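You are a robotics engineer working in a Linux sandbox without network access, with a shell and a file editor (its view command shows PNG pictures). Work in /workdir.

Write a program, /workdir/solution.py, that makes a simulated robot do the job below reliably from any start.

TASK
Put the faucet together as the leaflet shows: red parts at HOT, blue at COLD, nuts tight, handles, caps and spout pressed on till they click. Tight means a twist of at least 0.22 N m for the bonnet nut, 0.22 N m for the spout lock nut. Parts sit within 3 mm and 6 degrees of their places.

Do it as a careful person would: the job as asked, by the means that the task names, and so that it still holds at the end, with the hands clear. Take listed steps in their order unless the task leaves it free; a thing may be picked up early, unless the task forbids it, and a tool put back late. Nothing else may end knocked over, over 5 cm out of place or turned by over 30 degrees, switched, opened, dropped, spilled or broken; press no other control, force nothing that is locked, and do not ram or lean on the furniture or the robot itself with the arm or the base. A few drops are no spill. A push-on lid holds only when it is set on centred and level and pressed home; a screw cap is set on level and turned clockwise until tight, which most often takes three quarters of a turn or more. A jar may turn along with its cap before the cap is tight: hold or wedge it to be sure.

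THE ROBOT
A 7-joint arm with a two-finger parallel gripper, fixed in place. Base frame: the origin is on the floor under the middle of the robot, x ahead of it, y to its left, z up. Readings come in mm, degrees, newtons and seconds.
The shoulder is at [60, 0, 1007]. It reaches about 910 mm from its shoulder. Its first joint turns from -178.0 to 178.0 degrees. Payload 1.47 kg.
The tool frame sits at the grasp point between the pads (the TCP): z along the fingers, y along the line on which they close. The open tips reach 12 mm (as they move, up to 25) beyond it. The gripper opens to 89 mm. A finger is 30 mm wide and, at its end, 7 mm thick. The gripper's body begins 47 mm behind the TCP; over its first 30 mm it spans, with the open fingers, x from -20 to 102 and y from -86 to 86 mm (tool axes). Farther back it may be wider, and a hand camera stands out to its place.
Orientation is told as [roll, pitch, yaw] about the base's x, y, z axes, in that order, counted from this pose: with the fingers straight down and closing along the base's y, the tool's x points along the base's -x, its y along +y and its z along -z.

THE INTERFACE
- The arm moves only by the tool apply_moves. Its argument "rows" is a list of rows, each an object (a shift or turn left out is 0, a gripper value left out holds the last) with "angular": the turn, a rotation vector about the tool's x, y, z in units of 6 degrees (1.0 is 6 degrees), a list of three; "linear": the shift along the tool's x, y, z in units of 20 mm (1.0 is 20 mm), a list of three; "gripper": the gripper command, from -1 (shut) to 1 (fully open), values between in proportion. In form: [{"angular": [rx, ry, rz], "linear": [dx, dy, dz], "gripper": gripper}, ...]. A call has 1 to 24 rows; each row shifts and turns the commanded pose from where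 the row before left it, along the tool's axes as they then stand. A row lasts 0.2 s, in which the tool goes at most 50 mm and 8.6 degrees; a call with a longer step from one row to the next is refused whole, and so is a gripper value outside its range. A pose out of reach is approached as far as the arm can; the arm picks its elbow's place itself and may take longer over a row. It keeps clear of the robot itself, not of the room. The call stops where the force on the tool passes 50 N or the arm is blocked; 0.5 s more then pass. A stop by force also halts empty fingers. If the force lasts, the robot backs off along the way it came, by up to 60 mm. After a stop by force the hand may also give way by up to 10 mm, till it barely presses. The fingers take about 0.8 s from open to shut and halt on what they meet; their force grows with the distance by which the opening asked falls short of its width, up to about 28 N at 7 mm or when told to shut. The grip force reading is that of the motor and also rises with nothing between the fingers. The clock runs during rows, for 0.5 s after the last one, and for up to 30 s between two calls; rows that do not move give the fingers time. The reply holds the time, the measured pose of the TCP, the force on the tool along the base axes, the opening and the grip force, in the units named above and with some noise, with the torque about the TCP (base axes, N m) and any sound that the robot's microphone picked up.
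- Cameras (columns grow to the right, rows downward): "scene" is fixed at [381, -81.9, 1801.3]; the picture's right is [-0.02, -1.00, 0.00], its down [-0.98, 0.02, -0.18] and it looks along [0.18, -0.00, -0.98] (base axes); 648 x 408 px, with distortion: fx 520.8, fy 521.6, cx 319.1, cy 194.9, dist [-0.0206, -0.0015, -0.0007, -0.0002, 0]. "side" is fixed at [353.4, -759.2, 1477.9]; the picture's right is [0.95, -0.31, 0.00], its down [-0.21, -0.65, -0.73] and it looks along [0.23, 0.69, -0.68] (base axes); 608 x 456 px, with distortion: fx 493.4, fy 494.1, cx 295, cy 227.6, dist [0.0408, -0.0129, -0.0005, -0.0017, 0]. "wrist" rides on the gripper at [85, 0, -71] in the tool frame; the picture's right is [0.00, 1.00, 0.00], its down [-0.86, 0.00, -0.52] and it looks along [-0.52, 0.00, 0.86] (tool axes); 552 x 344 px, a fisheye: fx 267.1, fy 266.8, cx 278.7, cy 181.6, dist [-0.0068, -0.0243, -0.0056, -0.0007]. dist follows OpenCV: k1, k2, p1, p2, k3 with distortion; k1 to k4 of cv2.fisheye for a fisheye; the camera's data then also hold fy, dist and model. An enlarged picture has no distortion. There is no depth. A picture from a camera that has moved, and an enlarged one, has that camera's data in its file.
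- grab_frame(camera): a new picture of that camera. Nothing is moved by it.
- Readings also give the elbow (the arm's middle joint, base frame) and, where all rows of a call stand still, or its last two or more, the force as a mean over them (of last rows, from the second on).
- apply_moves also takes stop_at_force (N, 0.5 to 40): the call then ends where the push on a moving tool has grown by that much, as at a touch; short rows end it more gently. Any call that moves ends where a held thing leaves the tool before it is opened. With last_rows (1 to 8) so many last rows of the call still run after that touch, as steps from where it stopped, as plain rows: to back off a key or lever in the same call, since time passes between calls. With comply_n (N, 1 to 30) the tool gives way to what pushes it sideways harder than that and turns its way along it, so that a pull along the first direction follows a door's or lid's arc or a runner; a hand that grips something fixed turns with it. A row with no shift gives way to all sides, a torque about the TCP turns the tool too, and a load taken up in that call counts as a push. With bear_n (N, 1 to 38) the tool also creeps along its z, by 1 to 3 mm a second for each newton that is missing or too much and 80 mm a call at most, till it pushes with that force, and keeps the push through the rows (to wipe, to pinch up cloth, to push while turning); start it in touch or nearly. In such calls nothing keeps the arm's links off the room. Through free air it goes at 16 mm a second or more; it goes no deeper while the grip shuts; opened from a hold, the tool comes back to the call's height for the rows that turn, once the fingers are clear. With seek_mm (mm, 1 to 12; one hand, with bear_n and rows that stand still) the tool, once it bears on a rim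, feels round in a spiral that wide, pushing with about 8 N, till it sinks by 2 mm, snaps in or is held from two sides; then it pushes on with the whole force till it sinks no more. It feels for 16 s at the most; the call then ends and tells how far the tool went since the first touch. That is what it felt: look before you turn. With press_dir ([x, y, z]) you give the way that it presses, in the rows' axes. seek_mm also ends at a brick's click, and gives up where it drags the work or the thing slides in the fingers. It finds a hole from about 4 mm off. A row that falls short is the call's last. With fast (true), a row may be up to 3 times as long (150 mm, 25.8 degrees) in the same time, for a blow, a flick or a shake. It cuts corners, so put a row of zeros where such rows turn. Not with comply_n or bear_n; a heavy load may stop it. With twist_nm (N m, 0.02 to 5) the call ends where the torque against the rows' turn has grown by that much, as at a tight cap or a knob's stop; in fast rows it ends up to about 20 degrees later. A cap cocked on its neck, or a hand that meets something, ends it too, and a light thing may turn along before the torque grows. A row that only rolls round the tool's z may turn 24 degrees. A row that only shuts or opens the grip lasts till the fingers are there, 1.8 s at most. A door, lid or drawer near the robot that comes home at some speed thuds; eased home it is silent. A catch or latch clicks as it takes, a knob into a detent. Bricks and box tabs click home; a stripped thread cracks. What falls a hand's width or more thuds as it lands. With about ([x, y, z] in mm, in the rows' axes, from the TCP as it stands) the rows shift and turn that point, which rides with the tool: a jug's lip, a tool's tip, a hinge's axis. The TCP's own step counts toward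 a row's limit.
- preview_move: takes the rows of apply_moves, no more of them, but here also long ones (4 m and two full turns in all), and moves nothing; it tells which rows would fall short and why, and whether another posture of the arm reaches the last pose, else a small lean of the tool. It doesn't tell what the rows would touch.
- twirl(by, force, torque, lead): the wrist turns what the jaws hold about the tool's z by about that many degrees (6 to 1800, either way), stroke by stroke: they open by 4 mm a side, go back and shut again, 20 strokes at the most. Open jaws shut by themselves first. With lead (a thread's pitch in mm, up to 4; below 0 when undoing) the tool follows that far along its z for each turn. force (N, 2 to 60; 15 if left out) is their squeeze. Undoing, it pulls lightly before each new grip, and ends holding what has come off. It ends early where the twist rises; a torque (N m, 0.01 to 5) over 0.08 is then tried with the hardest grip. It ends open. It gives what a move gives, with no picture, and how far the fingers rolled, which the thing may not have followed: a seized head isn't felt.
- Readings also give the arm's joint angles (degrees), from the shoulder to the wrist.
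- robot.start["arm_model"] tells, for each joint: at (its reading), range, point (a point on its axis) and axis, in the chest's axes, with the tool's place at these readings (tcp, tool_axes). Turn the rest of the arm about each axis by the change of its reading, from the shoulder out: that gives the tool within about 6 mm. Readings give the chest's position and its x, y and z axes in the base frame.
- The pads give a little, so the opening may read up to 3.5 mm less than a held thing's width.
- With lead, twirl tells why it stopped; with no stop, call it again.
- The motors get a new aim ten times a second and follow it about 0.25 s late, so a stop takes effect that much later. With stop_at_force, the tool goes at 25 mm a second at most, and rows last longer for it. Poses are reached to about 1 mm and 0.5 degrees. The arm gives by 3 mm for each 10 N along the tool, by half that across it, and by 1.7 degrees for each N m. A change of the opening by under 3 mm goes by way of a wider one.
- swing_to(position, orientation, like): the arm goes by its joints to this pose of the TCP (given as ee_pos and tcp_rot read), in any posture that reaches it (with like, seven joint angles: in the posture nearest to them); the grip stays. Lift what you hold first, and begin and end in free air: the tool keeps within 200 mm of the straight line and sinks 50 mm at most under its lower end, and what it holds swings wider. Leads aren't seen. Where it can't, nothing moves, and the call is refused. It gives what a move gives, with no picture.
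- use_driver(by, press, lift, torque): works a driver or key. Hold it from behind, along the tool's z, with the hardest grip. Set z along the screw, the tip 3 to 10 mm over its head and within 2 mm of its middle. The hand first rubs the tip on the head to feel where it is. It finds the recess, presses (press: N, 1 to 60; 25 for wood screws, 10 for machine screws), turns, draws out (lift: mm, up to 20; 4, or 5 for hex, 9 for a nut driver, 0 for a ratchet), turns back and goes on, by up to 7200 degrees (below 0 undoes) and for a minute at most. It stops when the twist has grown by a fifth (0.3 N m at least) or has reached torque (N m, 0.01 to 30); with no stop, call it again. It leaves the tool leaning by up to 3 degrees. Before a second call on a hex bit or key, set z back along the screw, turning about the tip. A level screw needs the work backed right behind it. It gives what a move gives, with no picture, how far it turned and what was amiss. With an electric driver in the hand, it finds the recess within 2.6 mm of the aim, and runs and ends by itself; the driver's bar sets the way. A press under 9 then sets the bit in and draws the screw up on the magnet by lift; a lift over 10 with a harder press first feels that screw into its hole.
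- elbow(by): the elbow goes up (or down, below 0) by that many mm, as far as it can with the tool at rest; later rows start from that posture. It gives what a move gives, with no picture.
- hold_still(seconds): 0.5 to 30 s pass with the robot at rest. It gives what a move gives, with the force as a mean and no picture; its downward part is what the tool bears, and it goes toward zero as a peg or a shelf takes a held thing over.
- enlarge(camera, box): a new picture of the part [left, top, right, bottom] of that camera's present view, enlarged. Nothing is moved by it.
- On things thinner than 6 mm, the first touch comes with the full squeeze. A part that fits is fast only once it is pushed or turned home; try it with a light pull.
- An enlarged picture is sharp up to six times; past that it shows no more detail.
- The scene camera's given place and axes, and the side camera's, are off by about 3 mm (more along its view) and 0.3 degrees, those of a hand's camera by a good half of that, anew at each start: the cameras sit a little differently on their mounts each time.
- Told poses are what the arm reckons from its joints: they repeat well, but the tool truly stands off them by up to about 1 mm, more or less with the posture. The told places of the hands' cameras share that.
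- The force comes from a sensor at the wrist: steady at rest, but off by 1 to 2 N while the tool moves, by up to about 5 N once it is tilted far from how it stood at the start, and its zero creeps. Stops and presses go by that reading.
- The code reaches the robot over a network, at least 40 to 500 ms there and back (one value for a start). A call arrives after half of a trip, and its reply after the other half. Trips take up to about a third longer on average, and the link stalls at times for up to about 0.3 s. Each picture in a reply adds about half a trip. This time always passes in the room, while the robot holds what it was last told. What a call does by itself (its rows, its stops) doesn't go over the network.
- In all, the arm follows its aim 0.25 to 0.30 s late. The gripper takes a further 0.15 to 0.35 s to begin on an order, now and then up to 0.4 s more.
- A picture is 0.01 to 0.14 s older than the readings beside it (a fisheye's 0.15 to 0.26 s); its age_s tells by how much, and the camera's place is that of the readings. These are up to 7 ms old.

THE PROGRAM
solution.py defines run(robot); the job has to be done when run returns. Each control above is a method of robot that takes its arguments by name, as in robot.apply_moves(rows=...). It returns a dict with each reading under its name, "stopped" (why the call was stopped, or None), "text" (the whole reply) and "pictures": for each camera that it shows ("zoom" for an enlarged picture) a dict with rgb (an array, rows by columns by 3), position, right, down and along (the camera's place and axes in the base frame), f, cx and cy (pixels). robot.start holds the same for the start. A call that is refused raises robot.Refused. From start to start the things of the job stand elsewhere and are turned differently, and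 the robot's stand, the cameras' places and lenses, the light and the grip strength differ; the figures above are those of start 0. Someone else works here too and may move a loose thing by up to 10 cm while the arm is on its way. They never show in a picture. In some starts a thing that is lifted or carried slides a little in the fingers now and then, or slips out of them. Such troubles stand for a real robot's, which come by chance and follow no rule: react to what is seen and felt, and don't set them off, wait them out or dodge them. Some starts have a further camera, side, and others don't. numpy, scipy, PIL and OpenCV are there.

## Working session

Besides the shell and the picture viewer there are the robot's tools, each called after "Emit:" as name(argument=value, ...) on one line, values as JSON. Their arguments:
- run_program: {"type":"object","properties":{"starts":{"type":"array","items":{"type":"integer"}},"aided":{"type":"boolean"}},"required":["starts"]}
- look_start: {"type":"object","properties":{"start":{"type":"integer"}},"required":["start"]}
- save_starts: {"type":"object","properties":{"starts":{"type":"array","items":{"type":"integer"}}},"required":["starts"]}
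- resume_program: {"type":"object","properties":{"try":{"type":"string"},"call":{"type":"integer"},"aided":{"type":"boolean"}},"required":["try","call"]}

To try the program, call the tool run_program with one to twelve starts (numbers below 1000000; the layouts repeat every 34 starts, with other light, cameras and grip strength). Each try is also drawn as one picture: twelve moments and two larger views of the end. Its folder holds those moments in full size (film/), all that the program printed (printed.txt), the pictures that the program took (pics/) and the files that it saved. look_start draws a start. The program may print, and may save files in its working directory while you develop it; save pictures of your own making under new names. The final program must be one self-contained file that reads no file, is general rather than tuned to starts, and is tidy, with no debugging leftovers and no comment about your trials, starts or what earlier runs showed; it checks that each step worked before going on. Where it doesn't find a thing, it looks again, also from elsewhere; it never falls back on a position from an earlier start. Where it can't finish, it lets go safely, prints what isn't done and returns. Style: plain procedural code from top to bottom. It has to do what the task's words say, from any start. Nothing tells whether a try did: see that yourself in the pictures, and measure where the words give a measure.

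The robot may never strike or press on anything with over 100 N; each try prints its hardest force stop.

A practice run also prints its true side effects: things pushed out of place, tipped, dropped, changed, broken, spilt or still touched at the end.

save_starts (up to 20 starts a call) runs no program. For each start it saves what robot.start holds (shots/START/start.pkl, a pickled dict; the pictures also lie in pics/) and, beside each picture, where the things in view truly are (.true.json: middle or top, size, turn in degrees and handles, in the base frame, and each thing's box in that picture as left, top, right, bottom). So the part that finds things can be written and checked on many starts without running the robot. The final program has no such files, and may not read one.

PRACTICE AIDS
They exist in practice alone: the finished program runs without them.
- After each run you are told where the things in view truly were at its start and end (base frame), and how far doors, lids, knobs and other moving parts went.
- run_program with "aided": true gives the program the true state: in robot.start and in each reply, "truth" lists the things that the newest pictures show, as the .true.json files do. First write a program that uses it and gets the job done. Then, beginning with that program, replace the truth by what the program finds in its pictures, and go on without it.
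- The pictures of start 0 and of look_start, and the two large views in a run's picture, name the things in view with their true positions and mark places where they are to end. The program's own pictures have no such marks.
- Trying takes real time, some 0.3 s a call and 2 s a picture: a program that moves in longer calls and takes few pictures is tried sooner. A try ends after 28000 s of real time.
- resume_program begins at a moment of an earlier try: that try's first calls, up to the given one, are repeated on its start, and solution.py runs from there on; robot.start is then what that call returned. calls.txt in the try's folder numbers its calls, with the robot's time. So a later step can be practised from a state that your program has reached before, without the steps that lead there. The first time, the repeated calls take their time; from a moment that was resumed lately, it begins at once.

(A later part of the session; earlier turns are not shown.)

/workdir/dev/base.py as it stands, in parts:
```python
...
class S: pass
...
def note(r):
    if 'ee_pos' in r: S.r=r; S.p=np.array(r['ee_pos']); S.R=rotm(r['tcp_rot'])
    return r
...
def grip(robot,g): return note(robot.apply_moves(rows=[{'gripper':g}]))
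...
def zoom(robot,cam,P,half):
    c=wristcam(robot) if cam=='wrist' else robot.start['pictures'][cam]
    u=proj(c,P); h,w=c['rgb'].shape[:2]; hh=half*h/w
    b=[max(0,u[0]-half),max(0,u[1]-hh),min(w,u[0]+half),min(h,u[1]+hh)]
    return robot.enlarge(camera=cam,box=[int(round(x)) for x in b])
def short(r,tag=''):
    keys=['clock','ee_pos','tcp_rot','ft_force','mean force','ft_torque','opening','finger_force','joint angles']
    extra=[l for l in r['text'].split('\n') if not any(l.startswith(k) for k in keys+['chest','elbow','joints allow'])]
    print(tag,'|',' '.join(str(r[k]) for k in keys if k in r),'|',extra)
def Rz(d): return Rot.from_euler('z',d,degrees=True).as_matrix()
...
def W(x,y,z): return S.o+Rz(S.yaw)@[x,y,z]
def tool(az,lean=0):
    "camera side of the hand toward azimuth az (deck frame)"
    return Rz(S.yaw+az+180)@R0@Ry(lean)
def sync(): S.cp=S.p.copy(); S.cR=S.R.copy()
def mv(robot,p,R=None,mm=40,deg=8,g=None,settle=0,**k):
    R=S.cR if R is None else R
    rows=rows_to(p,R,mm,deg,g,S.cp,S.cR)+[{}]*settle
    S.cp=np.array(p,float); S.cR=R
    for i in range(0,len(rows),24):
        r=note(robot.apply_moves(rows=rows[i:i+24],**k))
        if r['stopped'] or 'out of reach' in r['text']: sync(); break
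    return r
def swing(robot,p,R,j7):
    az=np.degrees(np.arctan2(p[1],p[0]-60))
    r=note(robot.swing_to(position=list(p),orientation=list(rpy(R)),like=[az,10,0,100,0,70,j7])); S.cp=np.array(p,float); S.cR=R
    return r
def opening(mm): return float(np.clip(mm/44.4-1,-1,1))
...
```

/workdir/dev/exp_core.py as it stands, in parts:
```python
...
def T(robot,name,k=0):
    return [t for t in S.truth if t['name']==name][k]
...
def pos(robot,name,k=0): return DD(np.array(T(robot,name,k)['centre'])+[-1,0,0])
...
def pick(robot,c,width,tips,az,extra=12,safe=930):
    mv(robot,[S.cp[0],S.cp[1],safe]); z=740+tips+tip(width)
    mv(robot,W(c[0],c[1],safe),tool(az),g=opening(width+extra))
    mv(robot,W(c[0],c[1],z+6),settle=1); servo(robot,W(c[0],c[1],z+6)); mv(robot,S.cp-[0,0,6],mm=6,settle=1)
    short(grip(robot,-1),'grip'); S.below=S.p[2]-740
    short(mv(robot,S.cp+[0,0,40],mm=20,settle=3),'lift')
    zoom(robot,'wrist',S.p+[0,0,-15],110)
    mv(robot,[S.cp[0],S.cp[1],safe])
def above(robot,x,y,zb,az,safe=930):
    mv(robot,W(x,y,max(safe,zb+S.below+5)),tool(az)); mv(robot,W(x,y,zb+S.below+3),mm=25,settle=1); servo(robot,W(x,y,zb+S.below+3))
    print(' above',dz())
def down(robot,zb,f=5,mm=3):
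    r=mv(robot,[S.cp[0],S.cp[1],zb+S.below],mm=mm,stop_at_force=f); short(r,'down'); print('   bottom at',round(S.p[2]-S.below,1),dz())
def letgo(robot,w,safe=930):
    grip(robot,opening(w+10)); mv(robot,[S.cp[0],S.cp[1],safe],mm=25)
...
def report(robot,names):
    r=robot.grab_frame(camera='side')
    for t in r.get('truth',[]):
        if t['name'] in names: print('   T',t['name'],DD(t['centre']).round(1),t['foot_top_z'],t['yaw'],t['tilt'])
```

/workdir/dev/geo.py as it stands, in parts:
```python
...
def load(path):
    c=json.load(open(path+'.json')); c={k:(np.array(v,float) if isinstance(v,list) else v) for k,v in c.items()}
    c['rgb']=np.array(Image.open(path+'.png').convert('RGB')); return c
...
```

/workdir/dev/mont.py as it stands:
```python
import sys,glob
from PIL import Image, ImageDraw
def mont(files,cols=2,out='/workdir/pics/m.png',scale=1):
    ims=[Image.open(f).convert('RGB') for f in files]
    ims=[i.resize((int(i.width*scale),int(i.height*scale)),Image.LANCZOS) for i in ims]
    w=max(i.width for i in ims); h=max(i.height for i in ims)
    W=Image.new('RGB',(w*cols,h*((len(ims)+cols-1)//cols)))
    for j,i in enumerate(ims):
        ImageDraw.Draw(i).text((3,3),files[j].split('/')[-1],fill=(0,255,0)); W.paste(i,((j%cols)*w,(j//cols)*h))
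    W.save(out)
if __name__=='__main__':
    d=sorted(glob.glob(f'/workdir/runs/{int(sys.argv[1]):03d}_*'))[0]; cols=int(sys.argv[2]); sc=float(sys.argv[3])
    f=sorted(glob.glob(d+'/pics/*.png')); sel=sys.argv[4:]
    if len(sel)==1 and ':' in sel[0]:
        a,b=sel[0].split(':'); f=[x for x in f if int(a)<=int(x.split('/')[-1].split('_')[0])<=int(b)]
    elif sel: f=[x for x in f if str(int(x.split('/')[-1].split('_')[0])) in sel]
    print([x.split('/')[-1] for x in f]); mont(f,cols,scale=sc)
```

```bash
cd /workdir; cat >> dev/exp_core.py <<'E'
def resumed(robot):
    import json
    note(robot.hold_still(seconds=0.5)); sync(); S.yaw=45; S.o=np.array([553.4,314.8,0])
    robot.start=dict(S.r); robot.start['pictures']={c:robot.grab_frame(camera=c)['pictures'][c] for c in ('wrist','side')}
    S.truth=json.load(open('/workdir/shots/13/pics/000_scene.true.json'))['things']
def azim(): x=Rz(-S.yaw)@S.R[:,0]; return round(np.degrees(np.arctan2(x[1],x[0])),1)
E
cat > solution.py <<'E'
exec(open('/workdir/dev/exp_core.py').read())
def run(robot):
    resumed(robot)
    mv(robot,[S.cp[0],S.cp[1],930]); swing(robot,W(-150,0,950),tool(90),-90)
    pick(robot,pos(robot,'bonnet nut',1),36,6,90)
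    above(robot,0,-101.6,860,90); down(robot,805)
    z=S.cp[2]; c=S.cp.copy()
    for k in range(14):
        if k: grip(robot,-1)
        rows=[{'angular':[0,0,3],'linear':[0,0,1.5/20/20]}]*10
        r=note(robot.apply_moves(rows=rows,twist_nm=0.1)); short(r,'stroke'); 
        if r['stopped']: break
        r=note(robot.apply_moves(rows=[{'gripper':opening(46)}]+[{'angular':[0,0,-3.75]}]*8))
    report(robot,['bonnet nut'])
    for k in range(30):
        r=note(robot.apply_moves(rows=[{'angular':[0,0,.5]},{},{}])); print(azim(),r['ft_torque'],r['mean force'],r['opening'],[l for l in r['text'].split('\n') if 'sound' in l or 'crack' in l or 'heard' in l])
    report(robot,['bonnet nut'])
E
```

```text
(no output)
```

Emit:
resume_program(try="008_start13", call=120, aided=true)

```text
start 13: the program ran to its end; ended at 362 s after 75 calls; force stops 0; side effects: faucet nut cold is still touched; picture: runs/009_start13/film.png
truly, at the start (base frame, mm): base ring middle [294.0, 242.0, 744.0], turned -59.0 degrees; base ring middle [441.0, 181.0, 744.0], turned 21.0 degrees; base ring middle [576.0, -16.0, 744.0], turned 178.0 degrees; red cartridge middle [396.0, 280.0, 771.0], turned 57.0 degrees; tall trim bell middle [405.0, 433.0, 757.0], turned -54.0 degrees; blue cartridge middle [326.0, 372.0, 771.0], turned 111.0 degrees; tall trim bell middle [517.0, 46.0, 757.0], turned 54.0 degrees; low spout collar middle [509.0, 227.0, 751.0], turned -42.0 degrees; lift rod middle [421.0, 534.0, 805.0], turned -45.0 degrees; bonnet nut middle [372.0, 217.0, 751.0], turned 30.0 degrees; cross handle middle [264.0, 410.0, 753.0], turned -58.0 degrees; red index cap middle [426.0, 338.0, 747.0], turned -148.0 degrees; bonnet nut middle [475.0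, 110.0, 751.0], turned -44.0 degrees; cross handle middle [573.0, 107.0, 753.0], turned -53.0 degrees; blue index cap middle [523.0, 141.0, 747.0], turned -111.0 degrees; spout lock nut middle [454.0, 267.0, 746.0], turned -45.0 degrees
truly, at the end (base frame, mm): base ring middle [482.0, 386.0, 802.0], turned 31.0 degrees; base ring middle [555.0, 315.0, 802.0], turned 22.0 degrees; base ring middle [626.0, 243.0, 802.0], turned 179.0 degrees; red cartridge middle [483.0, 386.0, 829.0], turned 57.0 degrees; tall trim bell middle [405.0, 433.0, 757.0], turned -54.0 degrees; blue cartridge middle [626.0, 243.0, 829.0], turned 110.0 degrees; tall trim bell middle [517.0, 46.0, 757.0], turned 54.0 degrees; low spout collar middle [509.0, 227.0, 751.0], turned -42.0 degrees; lift rod middle [421.0, 534.0, 805.0], turned -45.0 degrees; bonnet nut middle [483.0, 387.0, 823.0], turned 14.0 degrees; cross handle middle [264.0, 410.0, 753.0], turned -58.0 degrees; red index cap middle [426.0, 338.0, 747.0], turned -148.0 degrees; bonnet nut middle [627.0, 243.0, 823.0], turned -60.0 degrees; cross handle middle [573.0, 107.0, 753.0], turned -53.0 degrees; blue index cap middle [523.0, 141.0, 747.0], turned -111.0 degrees; spout lock nut middle [454.0, 267.0, 746.0], turned -45.0 degrees
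 304.4 [627.0, 243.0, 843.9] [-0.2, 0.1, 135.1] [4.7, 1.4, 0.1] [-0.1, 0.09, 0.02] 34.8 22.2 [49.0, 40.3, -34.0, 87.6, 24.9, 59.5, 53.6] | []
stroke | 312.5 [627.0, 243.3, 843.0] [0.0, 0.2, 135.1] [4.0, 0.6, 0.3] [0.09, 0.01, 0.03] 34.8 21.8 [47.9, 40.0, -32.4, 87.4, 23.4, 59.3, 54.5] | []
stroke | 319.7 [627.2, 242.9, 842.1] [-0.2, 0.3, 134.9] [4.9, 1.4, 0.2] [0.02, -0.19, 0.02] 34.8 21.5 [47.4, 39.8, -31.7, 87.8, 23.0, 58.7, 54.8] | []
stroke | 326.1 [626.6, 243.7, 841.9] [0.1, 0.0, -63.9] [1.0, 0.2, 0.9] [0.07, 0.14, -0.14] 34.8 21.8 [23.7, 35.5, -0.5, 88.4, 0.4, 56.0, -93.1] | ['stopped in row 3: the torque grew by the amount asked; the commanded pose is now the measured one']
   T bonnet nut [  1.3 100.8 823. ] [812.0, 834.0] 14.0 0
   T bonnet nut [   1.3 -102.8  823. ] [812.0, 834.0] -50.0 0
68.7 [0.29, -0.27, 0.15] [-0.01, -0.54, 0.53] 34.8 []
65.7 [0.18, -0.1, 0.24] [-0.13, -0.54, 0.46] 34.8 []
63.0 [0.07, 0.04, 0.43] [-0.09, -0.88, 0.26] 34.8 []
59.8 [0.12, 0.08, 0.31] [-0.03, -0.64, 0.36] 35.2 []
56.8 [0.14, -0.07, 0.36] [-1.09, -0.7, 0.39] 35.2 []
53.8 [0.05, 0.07, 0.27] [0.28, -2.0, 0.13] 35.5 []
50.8 [0.12, 0.09, 0.21] [0.83, -0.52, 0.35] 36.0 []
47.6 [0.09, -0.15, 0.21] [0.05, -1.93, 0.44] 36.0 []
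44.5 [0.14, 0.07, 0.12] [0.95, 0.29, 0.32] 36.0 []
41.4 [0.13, -0.18, 0.1] [-0.69, -1.69, 0.63] 35.5 []
38.5 [0.12, 0.15, 0.05] [0.82, 0.21, 0.17] 35.5 []
35.2 [0.1, 0.13, 0.0] [-1.07, -1.13, 0.56] 35.2 []
32.4 [0.17, -0.34, -0.06] [0.82, -0.34, 0.46] 34.8 []
29.8 [0.19, 0.21, 0.3] [1.27, 0.09, 0.19] 34.8 []
26.8 [0.01, -0.21, 0.3] [1.67, -0.11, 0.1] 35.2 []
23.8 [0.11, 0.0, 0.33] [1.07, 0.22, 0.23] 35.5 []
20.6 [0.16, 0.07, 0.26] [-1.07, -1.56, 0.4] 35.5 []
17.6 [0.2, 0.11, 0.17] [1.25, -0.03, 0.1] 36.0 []
14.6 [0.04, -0.12, 0.18] [-0.66, -1.33, 0.32] 36.0 []
11.4 [0.11, -0.16, 0.14] [0.81, -0.06, 0.03] 36.0 []
8.6 [0.09, -0.02, 0.12] [-1.5, -1.48, 0.63] 35.5 []
5.3 [0.04, -0.1, 0.02] [0.56, -0.69, 0.09] 35.2 []
2.2 [0.12, -0.04, 0.0] [1.34, 0.05, 0.05] 34.8 []
-0.1 [0.12, -0.07, 0.22] [-1.05, -1.57, 0.53] 34.8 []
-3.1 [0.05, -0.08, 0.38] [0.76, -0.62, 0.01] 35.2 []
-6.4 [0.11, -0.02, 0.34] [-0.31, -0.89, 0.17] 35.5 []
-9.2 [0.08, 0.0, 0.15] [0.19, -0.7, 0.06] 35.5 []
-12.2 [0.19, -0.01, 0.15] [0.07, -0.88, 0.06] 36.0 []
-15.2 [0.04, -0.06, 0.24] [-0.05, -0.94, 0.08] 36.0 []
-18.3 [0.06, -0.05, 0.06] [-0.33, -0.65, 0.11] 36.0 []
   T bonnet nut [  1.3 100.8 823. ] [812.0, 834.0] 14.0 0
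   T bonnet nut [   1.3 -102.8  823. ] [812.0, 834.0] -60.0 0
```

```bash
cd /workdir; head -c 3000 runs/009*/printed.txt
```

```text
grip | 263.8 [473.5, 110.4, 770.8] [0.2, -0.1, -45.2] [-0.7, -0.7, 0.1] [-0.56, -0.69, 0.2] [0.09, -0.07, -0.01] 36.0 21.7 [22.0, 13.4, -6.8, 137.9, 3.3, 28.7, -122.3] | []
lift | 265.4 [473.7, 110.5, 810.7] [0.2, -0.1, -45.2] [-0.3, -0.6, -0.6] [-0.48, -0.57, -0.53] [0.1, -0.03, -0.01] 36.0 22.2 [22.0, 7.3, -7.0, 137.2, 1.6, 35.3, -121.1] | []
 above [   0.1 -102.1  893.5]
down | 278.0 [626.0, 244.0, 847.7] [0.0, 0.0, -45.1] [-0.6, -0.4, 0.4] [0.12, -0.09, 0.01] 35.5 22.6 [24.3, 35.0, -1.2, 88.1, 0.9, 56.8, -112.1] | ["stopped in row 19: the force on the tool changed by as much as was asked; the commanded pose now lies on the row's line, as far along as the tool got"]
   bottom at 816.9 [   1.3 -101.4  847.7]
stroke | 281.4 [626.0, 244.0, 847.0] [-0.1, 0.2, 135.1] [3.5, 1.2, -0.6] [0.06, -0.03, 0.01] 34.8 22.1 [49.2, 40.0, -34.0, 87.6, 24.3, 59.8, 54.0] | []
stroke | 289.3 [626.7, 243.1, 846.1] [-0.2, 0.2, 134.9] [2.9, 1.0, 1.0] [-0.08, -0.08, 0.03] 34.8 22.2 [48.2, 39.8, -32.8, 87.6, 23.6, 59.4, 54.5] | []
stroke | 297.6 [627.2, 242.9, 845.3] [-0.2, 0.3, 135.3] [2.1, -0.3, 1.0] [0.07, -0.15, 0.02] 34.8 22.3 [48.9, 40.1, -33.7, 87.6, 24.3, 59.5, 53.7] | []
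stroke | 304.4 [627.0, 243.0, 843.9] [-0.2, 0.1, 135.1] [4.7, 1.4, 0.1] [-0.1, 0.09, 0.02] 34.8 22.2 [49.0, 40.3, -34.0, 87.6, 24.9, 59.5, 53.6] | []
stroke | 312.5 [627.0, 243.3, 843.0] [0.0, 0.2, 135.1] [4.0, 0.6, 0.3] [0.09, 0.01, 0.03] 34.8 21.8 [47.9, 40.0, -32.4, 87.4, 23.4, 59.3, 54.5] | []
stroke | 319.7 [627.2, 242.9, 842.1] [-0.2, 0.3, 134.9] [4.9, 1.4, 0.2] [0.02, -0.19, 0.02] 34.8 21.5 [47.4, 39.8, -31.7, 87.8, 23.0, 58.7, 54.8] | []
stroke | 326.1 [626.6, 243.7, 841.9] [0.1, 0.0, -63.9] [1.0, 0.2, 0.9] [0.07, 0.14, -0.14] 34.8 21.8 [23.7, 35.5, -0.5, 88.4, 0.4, 56.0, -93.1] | ['stopped in row 3: the torque grew by the amount asked; the commanded pose is now the measured one']
   T bonnet nut [  1.3 100.8 823. ] [812.0, 834.0] 14.0 0
   T bonnet nut [   1.3 -102.8  823. ] [812.0, 834.0] -50.0 0
68.7 [0.29, -0.27, 0.15] [-0.01, -0.54, 0.53] 34.8 []
65.7 [0.18, -0.1, 0.24] [-0.13, -0.54, 0.46] 34.8 []
63.0 [0.07, 0.04, 0.43] [-0.09, -0.88, 0.26] 34.8 []
59.8 [0.12, 0.08, 0.31] [-0.03, -0.64, 0.36] 35.2 []
56.8 [0.14, -0.07, 0.36] [-1.09, -0.7, 0.39] 35.2 []
53.8 [0.05, 0.07, 0.27] [0.28, -2.0, 0.13] 35.5 []
50.8 [0.12, 0.09, 0.21] [0.83, -0.52, 0.35] 36.0 []
47.6 [0.09, -0.15, 0.21] [0.05, -1.93, 0.44] 36.0 []
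44.5 [0.14, 0.07, 0.12] [0.95, 0.29, 0.32] 36.0 []
41.4 [0.13, -0.18, 0.1] [-0.69, -1.69, 0.63] 35.5 []
38.5 [0.12, 0.15, 0.05] [0.82, 0.21, 0.17] 35.5 []
35.2 [0.1, 0.13, 0.0] [-1.07, -1.13, 0.56] 35.2 []
32.4 [0.17, -0.34, -0.06] [0.82, -0.34, 0.46] 34.8 []
29.8 [0.19, 0.21, 0.3] [1.27, 0.09, 0.19] 34.8 []
26.8 [0.01, -0.21, 0.3] [1.67, -0.11, 0.1] 35.2 []
23.8 [0.11, 0.0, 0.33] [1.07, 0.22, 0.23] 35.5 []
20.6 [0.16, 0.07, 0.26] [-1.07, -1.56, 0.4] 35.5 []
17.6 [0.2, 0.11, 0.17] [1.25, -0.03, 0.1] 36.0 []
14.6 [0.04, -0.12, 0.18] [-0.66, -1.33, 0.32] 36.0 []
11.4 [0.11, -0.16
```

```bash
cd /workdir; cat >> dev/exp_core.py <<'E'
def press(robot,depth,f,mm=1):
    r=mv(robot,S.cp-[0,0,depth],mm=mm,stop_at_force=f); short(r,f'press {f}'); print('   bottom at',round(S.p[2]-S.below,1))
E
sed -i "s/extra=\[l for l in/extra=[l[:70] for l in/" dev/base.py
cat > solution.py <<'E'
exec(open('/workdir/dev/exp_core.py').read())
def run(robot):
    resumed(robot)
    letgo(robot,36); swing(robot,W(-150,0,950),tool(90),-90)
    pick(robot,pos(robot,'spout lock nut'),36,2,180-30)
    above(robot,0,0,858,90); down(robot,805); report(robot,['spout lock nut'])
    for k in range(3):
        r=note(robot.twirl(by=900,force=15,torque=0.35,lead=1.5)); short(r,'twirl'); report(robot,['spout lock nut'])
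        if r['stopped']: break
    sync(); mv(robot,[S.cp[0],S.cp[1],930]); swing(robot,W(-150,0,950),tool(90),-90)
    for n,k,y,az,top in (('tall trim bell',0,101.6,90,860),('tall trim bell',1,-101.6,90,860),('low spout collar',0,0,90,858)):
        pick(robot,pos(robot,n,k),45,15 if y else 8,az); above(robot,0,y,top,90); down(robot,800); letgo(robot,45)
    report(robot,['tall trim bell','low spout collar'])
    swing(robot,W(-150,0,950),tool(90),-90)
    t=T(robot,'cross handle',0); a=(t['yaw']-45)%90+90-90*((t['yaw']-45)%90>45)
    print(a)
    pick(robot,pos(robot,'cross handle',0),56,8,a); above(robot,0,101.6,860,90); down(robot,835,4)
    for f in (5,8,8,8): press(robot,8,f)
    report(robot,['cross handle']); letgo(robot,56); zoom(robot,'side',W(0,50,850),80)
E
```

```text
(no output)
```

Emit:
resume_program(try="009_start13", call=168, aided=true)

```text
start 13: the program ran to its end; ended at 629 s after 107 calls; force stops 0; side effects: none; picture: runs/010_start13/film.png
truly, at the start (base frame, mm): base ring middle [294.0, 242.0, 744.0], turned -59.0 degrees; base ring middle [441.0, 181.0, 744.0], turned 21.0 degrees; base ring middle [576.0, -16.0, 744.0], turned 178.0 degrees; red cartridge middle [396.0, 280.0, 771.0], turned 57.0 degrees; tall trim bell middle [405.0, 433.0, 757.0], turned -54.0 degrees; blue cartridge middle [326.0, 372.0, 771.0], turned 111.0 degrees; tall trim bell middle [517.0, 46.0, 757.0], turned 54.0 degrees; low spout collar middle [509.0, 227.0, 751.0], turned -42.0 degrees; lift rod middle [421.0, 534.0, 805.0], turned -45.0 degrees; bonnet nut middle [372.0, 217.0, 751.0], turned 30.0 degrees; cross handle middle [264.0, 410.0, 753.0], turned -58.0 degrees; red index cap middle [426.0, 338.0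, 747.0], turned -148.0 degrees; bonnet nut middle [475.0, 110.0, 751.0], turned -44.0 degrees; cross handle middle [573.0, 107.0, 753.0], turned -53.0 degrees; blue index cap middle [523.0, 141.0, 747.0], turned -111.0 degrees; spout lock nut middle [454.0, 267.0, 746.0], turned -45.0 degrees
truly, at the end (base frame, mm): base ring middle [482.0, 386.0, 802.0], turned 31.0 degrees; base ring middle [555.0, 315.0, 802.0], turned 22.0 degrees; base ring middle [627.0, 243.0, 802.0], turned 179.0 degrees; red cartridge middle [483.0, 386.0, 829.0], turned 57.0 degrees; tall trim bell middle [482.0, 386.0, 823.0], turned -54.0 degrees; blue cartridge middle [626.0, 243.0, 829.0], turned 110.0 degrees; tall trim bell middle [627.0, 244.0, 823.0], turned 58.0 degrees; low spout collar middle [554.0, 315.0, 817.0], turned -41.0 degrees; lift rod middle [421.0, 534.0, 805.0], turned -45.0 degrees; cross handle middle [244.0, 397.0, 753.0], turned -62.0 degrees; red index cap middle [426.0, 338.0, 747.0], turned -148.0 degrees; cross handle middle [573.0, 107.0, 753.0], turned -53.0 degrees; blue index cap middle [523.0, 141.0, 747.0], turned -111.0 degrees; faucet spout middle [740.0, 146.0, 817.0], turned -45.0 degrees; faucet leaflet middle [677.0, 438.0, 873.0], turned -44.0 degrees; light leaflet middle [825.0, 584.0, 873.0], turned 135.0 degrees
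9, 2.8] [-0.87, -0.84, 1.66] [0.04, -0.06, -0.01] 44.8 22.0 [22.3, 23.9, 4.6, 120.9, -3.5, 35.5, -105.6] | []
lift | 577.9 [507.8, 227.3, 811.9] [0.0, -0.1, -45.0] [-0.5, -0.6, -0.5] [-0.61, -0.61, -0.35] [0.09, -0.08, 0.0] 44.8 21.4 [21.7, 18.8, 5.4, 120.5, -2.9, 40.8, -106.0] | []
 above [  0.2   0.5 893.1]
down | 590.7 [553.7, 315.6, 838.3] [-0.1, -0.1, -45.0] [0.4, -0.3, 0.8] [0.05, -0.09, 0.0] 44.8 21.9 [28.1, 30.2, 5.4, 97.7, -3.6, 52.3, -100.1] | ['stopped in row 21: the force on the tool changed by as much as was ask']
   bottom at 806.1 [  0.8   0.4 838.3]
   T tall trim bell [ -0.1 100.8 823. ] [806.0, 841.0] -54.0 0
   T tall trim bell [   2.  -102.1  823. ] [806.0, 841.0] 58.0 0
   T low spout collar [  0.6  -0.3 817. ] [806.0, 828.0] -41.0 0
77.0
grip | 606.1 [263.5, 409.8, 770.1] [-0.1, -0.1, -58.0] [-1.0, -0.7, 0.3] [-0.87, -0.72, 0.23] [0.1, -0.14, 0.0] 56.0 21.9 [44.8, 18.6, 18.3, 131.1, -11.1, 31.8, -50.3] | []
lift | 607.8 [263.4, 410.0, 809.9] [-0.1, -0.1, -58.0] [-0.7, -0.7, -0.8] [-0.92, -0.85, -0.65] [0.12, -0.1, 0.0] 56.0 21.6 [43.2, 13.0, 20.5, 130.4, -7.4, 37.7, -52.9] | []
 above [ -0.4 101.8 893.5]
down | 618.6 [481.6, 386.7, 884.5] [0.2, 0.2, -45.2] [-1.1, -0.8, 0.7] [0.09, -0.13, 0.0] 0.0 16.0 [29.9, 24.5, 14.7, 99.3, -7.0, 56.9, -87.7] | ['stopped in row 6: the force on the tool changed by as much as was aske']
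   bottom at 854.4 [  0.1 101.6 884.5]
press 5 | 620.3 [481.4, 386.6, 884.5] [0.4, 0.2, -45.2] [-1.2, -0.9, 0.9] [0.11, -0.14, 0.0] 0.0 16.2 [29.8, 24.3, 14.7, 99.7, -7.0, 56.5, -87.7] | ['stopped in row 6: the force on the tool changed by as much as was aske']
   bottom at 854.4
press 8 | 622.3 [481.7, 386.7, 884.5] [0.2, 0.1, -45.2] [-0.9, -0.5, -0.2] [0.08, -0.14, 0.0] 0.0 18.1 [29.8, 24.5, 14.7, 99.3, -7.1, 56.9, -87.7] | ['stopped in row 7: the force on the tool changed by as much as was aske']
   bottom at 854.4
press 8 | 624.1 [481.6, 386.6, 884.5] [0.2, 0.1, -45.2] [-1.4, -1.1, 1.5] [0.08, -0.14, 0.01] 0.0 17.8 [29.8, 24.5, 14.8, 99.3, -7.1, 57.0, -87.6] | ['stopped in row 6: the force on the tool changed by as much as was aske']
   bottom at 854.4
press 8 | 626.1 [481.6, 386.6, 884.6] [0.2, 0.1, -45.2] [-1.0, -1.1, 0.6] [0.12, -0.1, 0.0] 0.0 17.7 [29.7, 24.5, 14.9, 99.3, -7.1, 56.9, -87.6] | ['stopped in row 7: the force on the tool changed by as much as was aske']
   bottom at 854.5
   T cross handle [-160.7  276.9  753. ] [740.0, 766.0] -62.0 0
   T cross handle [-133.1 -160.8  753. ] [740.0, 766.0] -53.0 0
```

```bash
cd /workdir; head -c 4500 runs/010*/printed.txt; python3 dev/mont.py 10 4 0.7 1:999
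```

```text
grip | 348.5 [453.2, 267.2, 766.5] [-0.1, 0.1, 14.8] [-0.2, -0.6, 0.3] [-0.27, -0.6, 0.12] [0.09, -0.03, 0.0] 36.0 21.9 [31.1, 20.7, 3.1, 127.2, -2.2, 32.2, -158.9] | []
lift | 350.1 [453.0, 267.4, 805.7] [-0.1, 0.1, 14.8] [-0.1, -0.6, 0.0] [-0.34, -0.9, 0.17] [0.1, -0.02, -0.02] 36.0 21.8 [30.4, 15.4, 3.9, 126.7, -1.8, 38.1, -159.2] | []
 above [  0.1   0.3 887.1]
down | 361.5 [554.4, 315.8, 841.5] [0.0, 0.1, -45.1] [0.3, -0.2, 0.4] [0.09, 0.0, 0.0] 36.0 21.6 [33.8, 29.9, -1.6, 97.5, 1.1, 52.7, -103.0] | ['stopped in row 18: the force on the tool changed by as much as was ask']
   bottom at 815.0 [  1.4  -0.  841.5]
   T spout lock nut [  1.3  -1.  821. ] [815.0, 827.0] -105.0 0
twirl | 415.1 [555.3, 314.9, 837.6] [0.3, -0.3, 135.1] [-0.3, -0.3, 0.3] [-0.27, -0.53, 0.22] [0.05, -0.04, -0.01] 54.0 0.0 [41.7, 31.0, -11.1, 97.1, 7.5, 53.0, 72.6] | ['fingers rolled: 900.0', 'strokes: 6']
   T spout lock nut [  1.3  -1.  817. ] [811.0, 823.0] 76.0 0
twirl | 479.5 [555.1, 315.3, 834.0] [0.3, -0.1, 134.9] [-0.5, -0.3, 0.5] [-0.49, -0.26, 0.38] [0.05, -0.08, 0.0] 54.0 0.1 [36.5, 30.9, -4.7, 97.3, 3.0, 52.3, 75.7] | ['fingers rolled: 900.0', 'strokes: 7']
   T spout lock nut [  1.3  -1.  813. ] [807.0, 819.0] -104.0 0
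twirl | 517.6 [556.2, 315.1, 832.9] [0.6, -0.7, 168.3] [-0.5, -0.4, 0.3] [-0.25, -0.41, 0.37] [0.06, -0.08, 0.0] 54.0 0.1 [31.0, 31.5, 1.7, 96.3, -1.0, 53.2, 44.8] | ['fingers rolled: 368.0', 'strokes: 5', 'stopped: the twist at the wrist rose to the torque asked for']
   T spout lock nut [  1.3  -1.  812. ] [806.0, 818.0] -118.0 0
grip | 531.3 [404.2, 433.0, 778.9] [0.0, 0.0, -44.9] [-0.9, -0.6, 0.3] [-0.73, -0.61, 0.54] [0.06, -0.09, 0.0] 44.5 22.5 [41.2, 31.0, 11.1, 108.4, -8.7, 41.4, -77.7] | []
lift | 532.9 [403.9, 432.7, 818.4] [0.0, 0.0, -44.9] [-0.5, -0.8, -0.7] [-0.62, -0.76, -0.2] [0.12, -0.06, 0.0] 44.5 22.0 [40.4, 26.7, 12.3, 107.7, -7.6, 46.4, -78.4] | []
 above [  0.  101.5 901.1]
down | 541.6 [481.8, 387.0, 844.7] [0.0, 0.0, -44.9] [-0.4, -0.4, 0.5] [0.08, -0.1, 0.0] 44.5 21.9 [34.4, 27.4, 9.3, 101.4, -5.5, 51.6, -88.9] | ['stopped in row 21: the force on the tool changed by as much as was ask']
   bottom at 805.8 [  0.4 101.7 844.7]
grip | 553.0 [516.2, 46.1, 778.6] [0.1, -0.2, -45.0] [-0.5, -0.6, 0.3] [-0.53, -0.56, 0.39] [0.1, -0.08, 0.0] 44.5 22.1 [8.6, 16.4, -2.7, 131.3, 1.2, 32.1, -130.1] | []
lift | 554.6 [516.1, 45.8, 818.3] [0.1, -0.2, -45.0] [-0.5, -0.5, -0.8] [-0.72, -0.51, -0.56] [0.07, -0.08, 0.0] 44.5 22.2 [8.4, 11.1, -2.6, 130.4, 0.7, 38.3, -129.7] | []
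 above [  -0.4 -101.4  901.7]
down | 566.0 [625.4, 243.3, 872.0] [0.0, 0.1, -45.0] [0.0, 0.1, -0.8] [0.11, -0.1, 0.0] 44.5 21.9 [21.8, 33.2, 1.9, 86.9, -1.1, 59.9, -111.1] | ['stopped in row 12: the force on the tool changed by as much as was ask']
   bottom at 833.4 [   0.4 -101.5  872. ]
grip | 576.3 [508.6, 227.2, 772.2] [-0.2, -0.1, -45.0] [-1.3, -0.9, 2.8] [-0.87, -0.84, 1.66] [0.04, -0.06, -0.01] 44.8 22.0 [22.3, 23.9, 4.6, 120.9, -3.5, 35.5, -105.6] | []
lift | 577.9 [507.8, 227.3, 811.9] [0.0, -0.1, -45.0] [-0.5, -0.6, -0.5] [-0.61, -0.61, -0.35] [0.09, -0.08, 0.0] 44.8 21.4 [21.7, 18.8, 5.4, 120.5, -2.9, 40.8, -106.0] | []
 above [  0.2   0.5 893.1]
down | 590.7 [553.7, 315.6, 838.3] [-0.1, -0.1, -45.0] [0.4, -0.3, 0.8] [0.05, -0.09, 0.0] 44.8 21.9 [28.1, 30.2, 5.4, 97.7, -3.6, 52.3, -100.1] | ['stopped in row 21: the force on the tool changed by as much as was ask']
   bottom at 806.1 [  0.8   0.4 838.3]
   T tall trim bell [ -0.1 100.8 823. ] [806.0, 841.0] -54.0 0
   T tall trim bell [   2.  -102.1  823. ] [806.0, 841.0] 58.0 0
   T low spout collar [  0.6  -0.3 817. ] [806.0, 828.0] -41.0 0
77.0
grip | 606.1 [263.5, 409.8, 770.1] [-0.1, -0.1, -58.0] [-1.0, -0.7, 0.3] [-0.87, -0.72, 0.23] [0.1, -0.14, 0.0] 56.0 21.9 [44.8, 18.6, 18.3, 131.1, -11.1, 31.8, -50.3] | []
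lift | 607.8 [263.4, 410.0, 809.9] [-0.1, -0.1, -58.0] [-0.7, -0.7, -0.8] [-0.92, -0.85, -0.65] [0.12, -0.1, 0.0] 56.0 21.6 [43.2, 13.0, 20.5, 130.4, -7.4, 37.7, -52.9] | []
 above [ -0.4 101.8 893.5]
down | 618.6 [481.6, 386.7, 884.5] [0.2, 0.2, -45.2] [-1.1, -0.8, 0.7] [0.09, -0.13, 0.0] 0.0 16.0 [29.9, 24.5, 14.7, 99.3, -7.0, 56.9, -87.7] | ['stopped in row 6: the force on the tool changed by as much as was aske']
   bottom at 854.4 [  0.1 101.6 884.5]
press 5 | 620.3 [481.4, 386.6, 884.5] [0.4, 0.2, -45.2] [-1.2, -0.9, 0.9] [0.11, -0.14, 0.0] 0.0 16.2 [29.8, 24.3, 14.7, 99.7, -7.0, 56.5, -87.7] | ['stopped in row 6: the force on the tool changed by as muc['207_wrist.png', '208_side.png', '220_zoom.png', '227_side.png', '230_side.png', '233_side.png', '236_side.png', '245_zoom.png', '260_zoom.png', '279_zoom.png', '290_side.png', '303_zoom.png', '316_side.png', '319_zoom.png']
```

```bash
cd /workdir; python3 dev/mont.py 10 3 0.8 220 245 260 279 303 319; sed -n 20,60p runs/010*/printed.txt | grep -v "^ \|^grip\|^lift" | cut -c1-60 | head -3; awk '$1>=296 && $1<=310' runs/010*/calls.txt
```

```text
['220_zoom.png', '245_zoom.png', '260_zoom.png', '279_zoom.png', '303_zoom.png', '319_zoom.png']
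down | 566.0 [625.4, 243.3, 872.0] [0.0, 0.1, -45.0] [0.0, 0
down | 590.7 [553.7, 315.6, 838.3] [-0.1, -0.1, -45.0] [0.4,
77.0
```

View /workdir/pics/m.png

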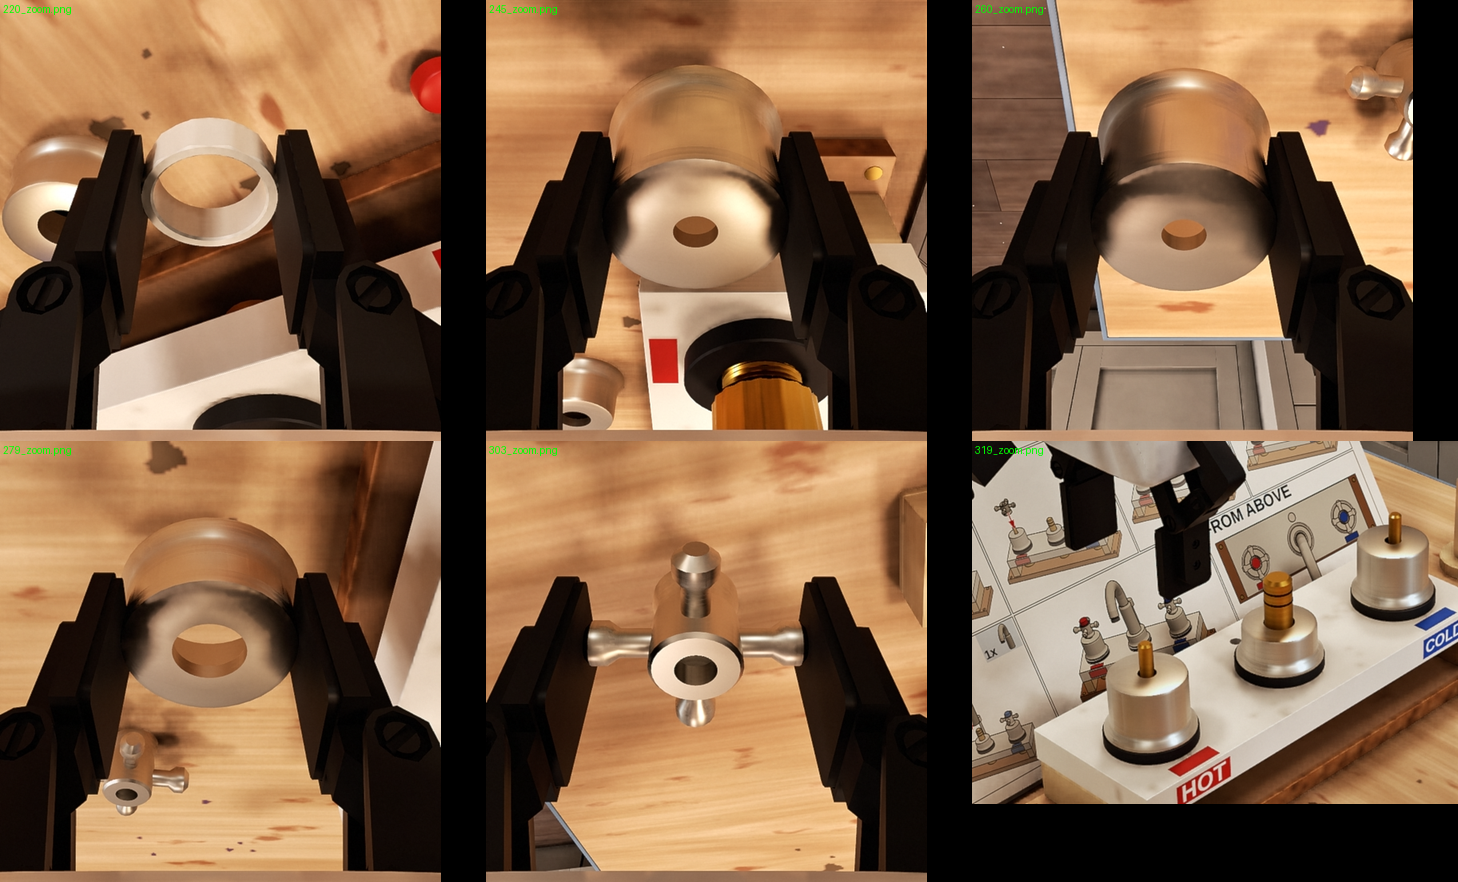

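```bash
cd /workdir; head -3 runs/010*/calls.txt; tail -22 runs/010*/calls.txt | tr '\n' ';'; wc -l runs/010*/calls.txt;  cat > solution.py <<'E'
exec(open('/workdir/dev/exp_core.py').read())
def run(robot):
    resumed(robot)
    S.truth=robot.grab_frame(camera='side')['truth']
    swing(robot,W(-150,0,950),tool(90),-90)
    for k,y,off,w in ((0,101.6,0,56),(1,-101.6,45,50)):
        t=T(robot,'cross handle',k); a=(t['yaw']-45)%90+90-90*((t['yaw']-45)%90>45)
        pick(robot,pos(robot,'cross handle',k),w,8,a+off); short(S.r,'up'); above(robot,0,y,860,90+off); short(S.r,'above')
        zoom(robot,'wrist',S.p+[0,0,-15],110)
        down(robot,835,4)
        for f in (5,10,15,20,25):
            press(robot,10,f)
        report(robot,['cross handle']); letgo(robot,56); zoom(robot,'side',W(0,y,850),50)
E
```

```text
1 1.7 s swing_to
2 2.7 s apply_moves
3 5.7 s apply_moves
254 602.4 s apply_moves;255 603.4 s apply_moves;256 604.4 s apply_moves;257 606.1 s apply_moves;258 607.8 s apply_moves;259 607.9 s enlarge;260 609.9 s apply_moves;261 611.7 s apply_moves;262 612.9 s apply_moves;263 613.9 s apply_moves;264 614.9 s apply_moves;265 615.9 s apply_moves;266 616.9 s apply_moves;267 618.6 s apply_moves;268 620.3 s apply_moves;269 622.3 s apply_moves;270 624.1 s apply_moves;271 626.1 s apply_moves;272 626.2 s grab_frame;273 627.9 s apply_moves;274 628.9 s apply_moves;275 629.0 s enlarge;275 runs/010_start13/calls.txt
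```

Emit:
resume_program(try="010_start13", call=275, aided=true)

```text
start 13: the program ran to its end; ended at 712 s after 60 calls; force stops 1, the hardest at 81 N; side effects: none; picture: runs/011_start13/film.png
truly, at the start (base frame, mm): base ring middle [294.0, 242.0, 744.0], turned -59.0 degrees; base ring middle [441.0, 181.0, 744.0], turned 21.0 degrees; base ring middle [576.0, -16.0, 744.0], turned 178.0 degrees; red cartridge middle [396.0, 280.0, 771.0], turned 57.0 degrees; tall trim bell middle [405.0, 433.0, 757.0], turned -54.0 degrees; blue cartridge middle [326.0, 372.0, 771.0], turned 111.0 degrees; tall trim bell middle [517.0, 46.0, 757.0], turned 54.0 degrees; low spout collar middle [509.0, 227.0, 751.0], turned -42.0 degrees; lift rod middle [421.0, 534.0, 805.0], turned -45.0 degrees; bonnet nut middle [372.0, 217.0, 751.0], turned 30.0 degrees; cross handle middle [264.0, 410.0, 753.0], turned -58.0 degrees; red index cap middle [426.0, 338.0, 747.0], turned -148.0 degrees; bonnet nut middle [475.0, 110.0, 751.0], turned -44.0 degrees; cross handle middle [573.0, 107.0, 753.0], turned -53.0 degrees; blue index cap middle [523.0, 141.0, 747.0], turned -111.0 degrees; spout lock nut middle [454.0, 267.0, 746.0], turned -45.0 degrees
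truly, at the end (base frame, mm): base ring middle [484.0, 387.0, 802.0], turned 30.0 degrees; base ring middle [555.0, 315.0, 802.0], turned 22.0 degrees; base ring middle [627.0, 243.0, 802.0], turned 179.0 degrees; red cartridge middle [483.0, 386.0, 829.0], turned 57.0 degrees; tall trim bell middle [483.0, 386.0, 823.0], turned -60.0 degrees; blue cartridge middle [626.0, 243.0, 829.0], turned 110.0 degrees; tall trim bell middle [627.0, 244.0, 823.0], turned 58.0 degrees; low spout collar middle [554.0, 315.0, 817.0], turned -41.0 degrees; lift rod middle [421.0, 534.0, 805.0], turned -45.0 degrees; cross handle middle [414.0, 453.0, 753.0], turned 180.0 degrees; red index cap middle [426.0, 338.0, 747.0], turned -148.0 degrees; cross handle middle [627.0, 243.0, 859.0], turned -45.0 degrees; blue index cap middle [523.0, 141.0, 747.0], turned -111.0 degrees; faucet spout middle [740.0, 146.0, 817.0], turned -45.0 degrees; faucet leaflet middle [677.0, 438.0, 873.0], turned -44.0 degrees; light leaflet middle [825.0, 584.0, 873.0], turned 135.0 degrees
 [740.0, 766.0] -53.0 0
grip | 686.5 [571.4, 107.7, 772.2] [-0.3, 0.2, -8.1] [-1.2, -1.0, -0.3] [-1.08, -0.9, -0.23] [0.1, -0.11, 0.0] 45.2 21.8 [9.1, 26.8, 2.9, 116.0, -2.5, 37.6, -158.2] | ['stops so far: 1, the hardest at 81 N']
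lift | 688.1 [571.5, 107.8, 811.7] [-0.5, 0.1, -8.1] [-0.9, -0.6, -1.3] [-1.06, -0.87, -1.37] [0.1, -0.14, 0.01] 43.2 22.2 [8.8, 22.2, 3.5, 115.3, -2.6, 42.8, -158.0] | ['stops so far: 1, the hardest at 81 N']
up | 689.6 [571.9, 107.4, 931.1] [-0.5, 0.1, -8.1] [-0.9, -0.9, -1.0] [0.13, -0.15, -0.01] 43.2 21.9 [7.7, 12.2, 4.7, 107.8, -1.7, 60.3, -158.8] | ['stops so far: 1, the hardest at 81 N']
 above [  -0.1 -101.5  895.1]
above | 693.2 [625.1, 243.0, 895.1] [-0.1, 0.1, -0.4] [-1.2, -0.9, -1.6] [0.15, -0.19, 0.0] 43.2 22.1 [17.9, 32.0, 7.0, 85.1, -4.2, 63.3, -153.8] | ['stops so far: 1, the hardest at 81 N']
down | 695.6 [626.8, 243.3, 878.8] [-0.1, -0.1, -0.4] [5.1, -0.1, -2.4] [0.08, -0.04, 0.02] 43.2 21.7 [17.8, 33.1, 7.1, 86.1, -4.6, 61.0, -153.6] | ['heard: snap', 'stops so far: 1, the hardest at 81 N', 'stopped in row 8: the force on the tool changed by as much as was aske']
   bottom at 846.6 [   1.3 -102.5  878.8]
press 5 | 697.5 [626.9, 243.3, 878.7] [-0.1, -0.1, -0.2] [5.3, 0.5, -2.2] [0.06, -0.03, 0.0] 43.2 20.9 [17.7, 33.1, 7.2, 86.1, -4.7, 61.0, -153.8] | ['stops so far: 1, the hardest at 81 N', 'stopped in row 7: the force on the tool changed by as much as was aske']
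   bottom at 846.5
press 10 | 700.0 [626.9, 243.3, 878.7] [-0.1, -0.2, -0.2] [4.9, 0.5, -2.1] [0.14, -0.11, 0.0] 43.2 21.1 [17.6, 33.1, 7.4, 86.2, -4.8, 60.9, -153.7] | ['stops so far: 1, the hardest at 81 N', 'stopped in row 10: the force on the tool changed by as much as was ask']
   bottom at 846.5
press 15 | 702.6 [626.9, 243.3, 878.7] [-0.1, -0.2, -0.2] [-2.3, -2.5, 12.9] [0.13, -0.01, 0.02] 43.2 21.8 [17.5, 33.2, 7.5, 86.0, -4.9, 60.9, -153.6] | ['stops so far: 1, the hardest at 81 N']
   bottom at 846.5
press 20 | 705.2 [626.7, 243.6, 874.9] [-0.3, -0.7, -0.2] [-7.8, -4.6, 20.7] [-0.02, -0.16, 0.0] 43.2 22.4 [17.7, 33.2, 7.4, 86.8, -5.3, 59.8, -153.3] | ['stops so far: 1, the hardest at 81 N']
   bottom at 842.7
press 25 | 707.8 [626.9, 243.5, 865.1] [0.0, -0.8, -0.2] [-8.6, -5.0, 22.2] [0.16, -0.22, -0.02] 42.8 21.6 [17.5, 33.8, 7.5, 87.7, -5.3, 58.2, -153.3] | ['stops so far: 1, the hardest at 81 N']
   bottom at 832.9
   T cross handle [ -0.8 196.3 753. ] [740.0, 766.0] 180.0 0
   T cross handle [   1.3 -102.8  859. ] [846.0, 872.0] -45.0 0
```

```bash
cd /workdir; head -c 2000 runs/011*/printed.txt; python3 dev/mont.py 11 3 0.7 1:999; tail -1 runs/011*/calls.txt
```

```text
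grip | 647.1 [482.7, 388.3, 826.3] [2.8, -0.2, -45.1] [-1.2, -0.1, 7.4] [-3.06, -2.36, 8.4] [-0.05, 0.06, -0.01] 60.5 19.9 [34.5, 27.6, 9.1, 105.1, -6.1, 44.9, -88.3] | ['stops so far: 1, the hardest at 81 N']
lift | 649.3 [482.1, 386.9, 860.4] [2.4, -0.2, -45.0] [-1.0, -0.9, -0.4] [-1.17, -0.9, -0.66] [0.11, -0.13, 0.0] 44.0 21.7 [33.9, 24.6, 9.8, 103.5, -5.5, 49.9, -88.8] | ['heard: pop', 'stops so far: 1, the hardest at 81 N']
up | 650.5 [482.1, 387.0, 929.8] [2.3, -0.2, -45.0] [-0.6, -0.6, -2.2] [0.1, -0.1, 0.0] 44.0 21.4 [33.2, 19.9, 10.9, 98.3, -4.4, 59.8, -89.5] | ['stops so far: 1, the hardest at 81 N']
 above [ -0.6 100.6 949. ]
above | 656.5 [481.9, 385.5, 949.0] [-0.3, 0.1, -45.1] [-0.9, -0.7, -2.2] [0.1, -0.14, 0.0] 44.0 21.0 [33.1, 20.8, 11.1, 93.2, -4.2, 66.7, -89.7] | ['stops so far: 1, the hardest at 81 N']
down | 659.2 [481.9, 385.6, 921.0] [-0.3, 0.1, -45.1] [-0.8, -0.9, -2.2] [0.15, -0.14, 0.0] 44.0 21.2 [33.0, 22.2, 11.1, 95.9, -4.6, 62.6, -89.5] | ['stops so far: 1, the hardest at 81 N']
   bottom at 834.7 [ -0.5 100.6 921. ]
press 5 | 661.8 [481.6, 385.7, 911.3] [-0.3, 0.1, -45.1] [-1.0, -1.0, -2.3] [0.15, -0.15, 0.0] 44.0 20.8 [33.0, 22.7, 11.1, 96.9, -4.8, 61.2, -89.3] | ['stops so far: 1, the hardest at 81 N']
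   bottom at 825.0
press 10 | 664.4 [481.6, 385.5, 901.4] [-0.3, 0.1, -45.1] [-1.4, -0.6, -2.0] [0.1, -0.22, 0.0] 44.0 21.5 [33.0, 23.3, 11.1, 97.7, -5.0, 59.8, -89.2] | ['stops so far: 1, the hardest at 81 N']
   bottom at 815.1
press 15 | 667.0 [481.6, 385.5, 891.2] [-0.3, 0.1, -45.1] [-0.8, -0.9, -2.1] [0.14, -0.14, 0.0] 44.0 21.0 [33.0, 23.9, 11.1, 98.5, -5.2, 58.4, -89.1] | ['stops so far: 1, the hardest at 81 N']
   bottom at 804.9
press 20 | 669.6 [481.8, 385.9, 881.0] [0.0, 0.0, -45.1] [1.3, 1.3, -2.0] [0.21, -0.3, 0.01] 43.5 21.3 [33.0, 24.5, 11.0, 99.4, -5.5, 56.5, -88.9] | ['stops so far: 1, the hardest at 81 N']
   bottom at 794.7
press 25 | 672.2 [482.2, 386.3, 871.4] [0.0, 0.0, -45.1] [1.7, 1.3, -1.5] [0.23, -0.26, 0.01] ['321_zoom.png', '323_wrist.png', '324_side.png', '325_side.png', '338_zoom.png', '346_zoom.png', '353_side.png', '357_zoom.png', '368_zoom.png', '373_zoom.png', '380_side.png', '384_zoom.png']
335 711.6 s enlarge
```

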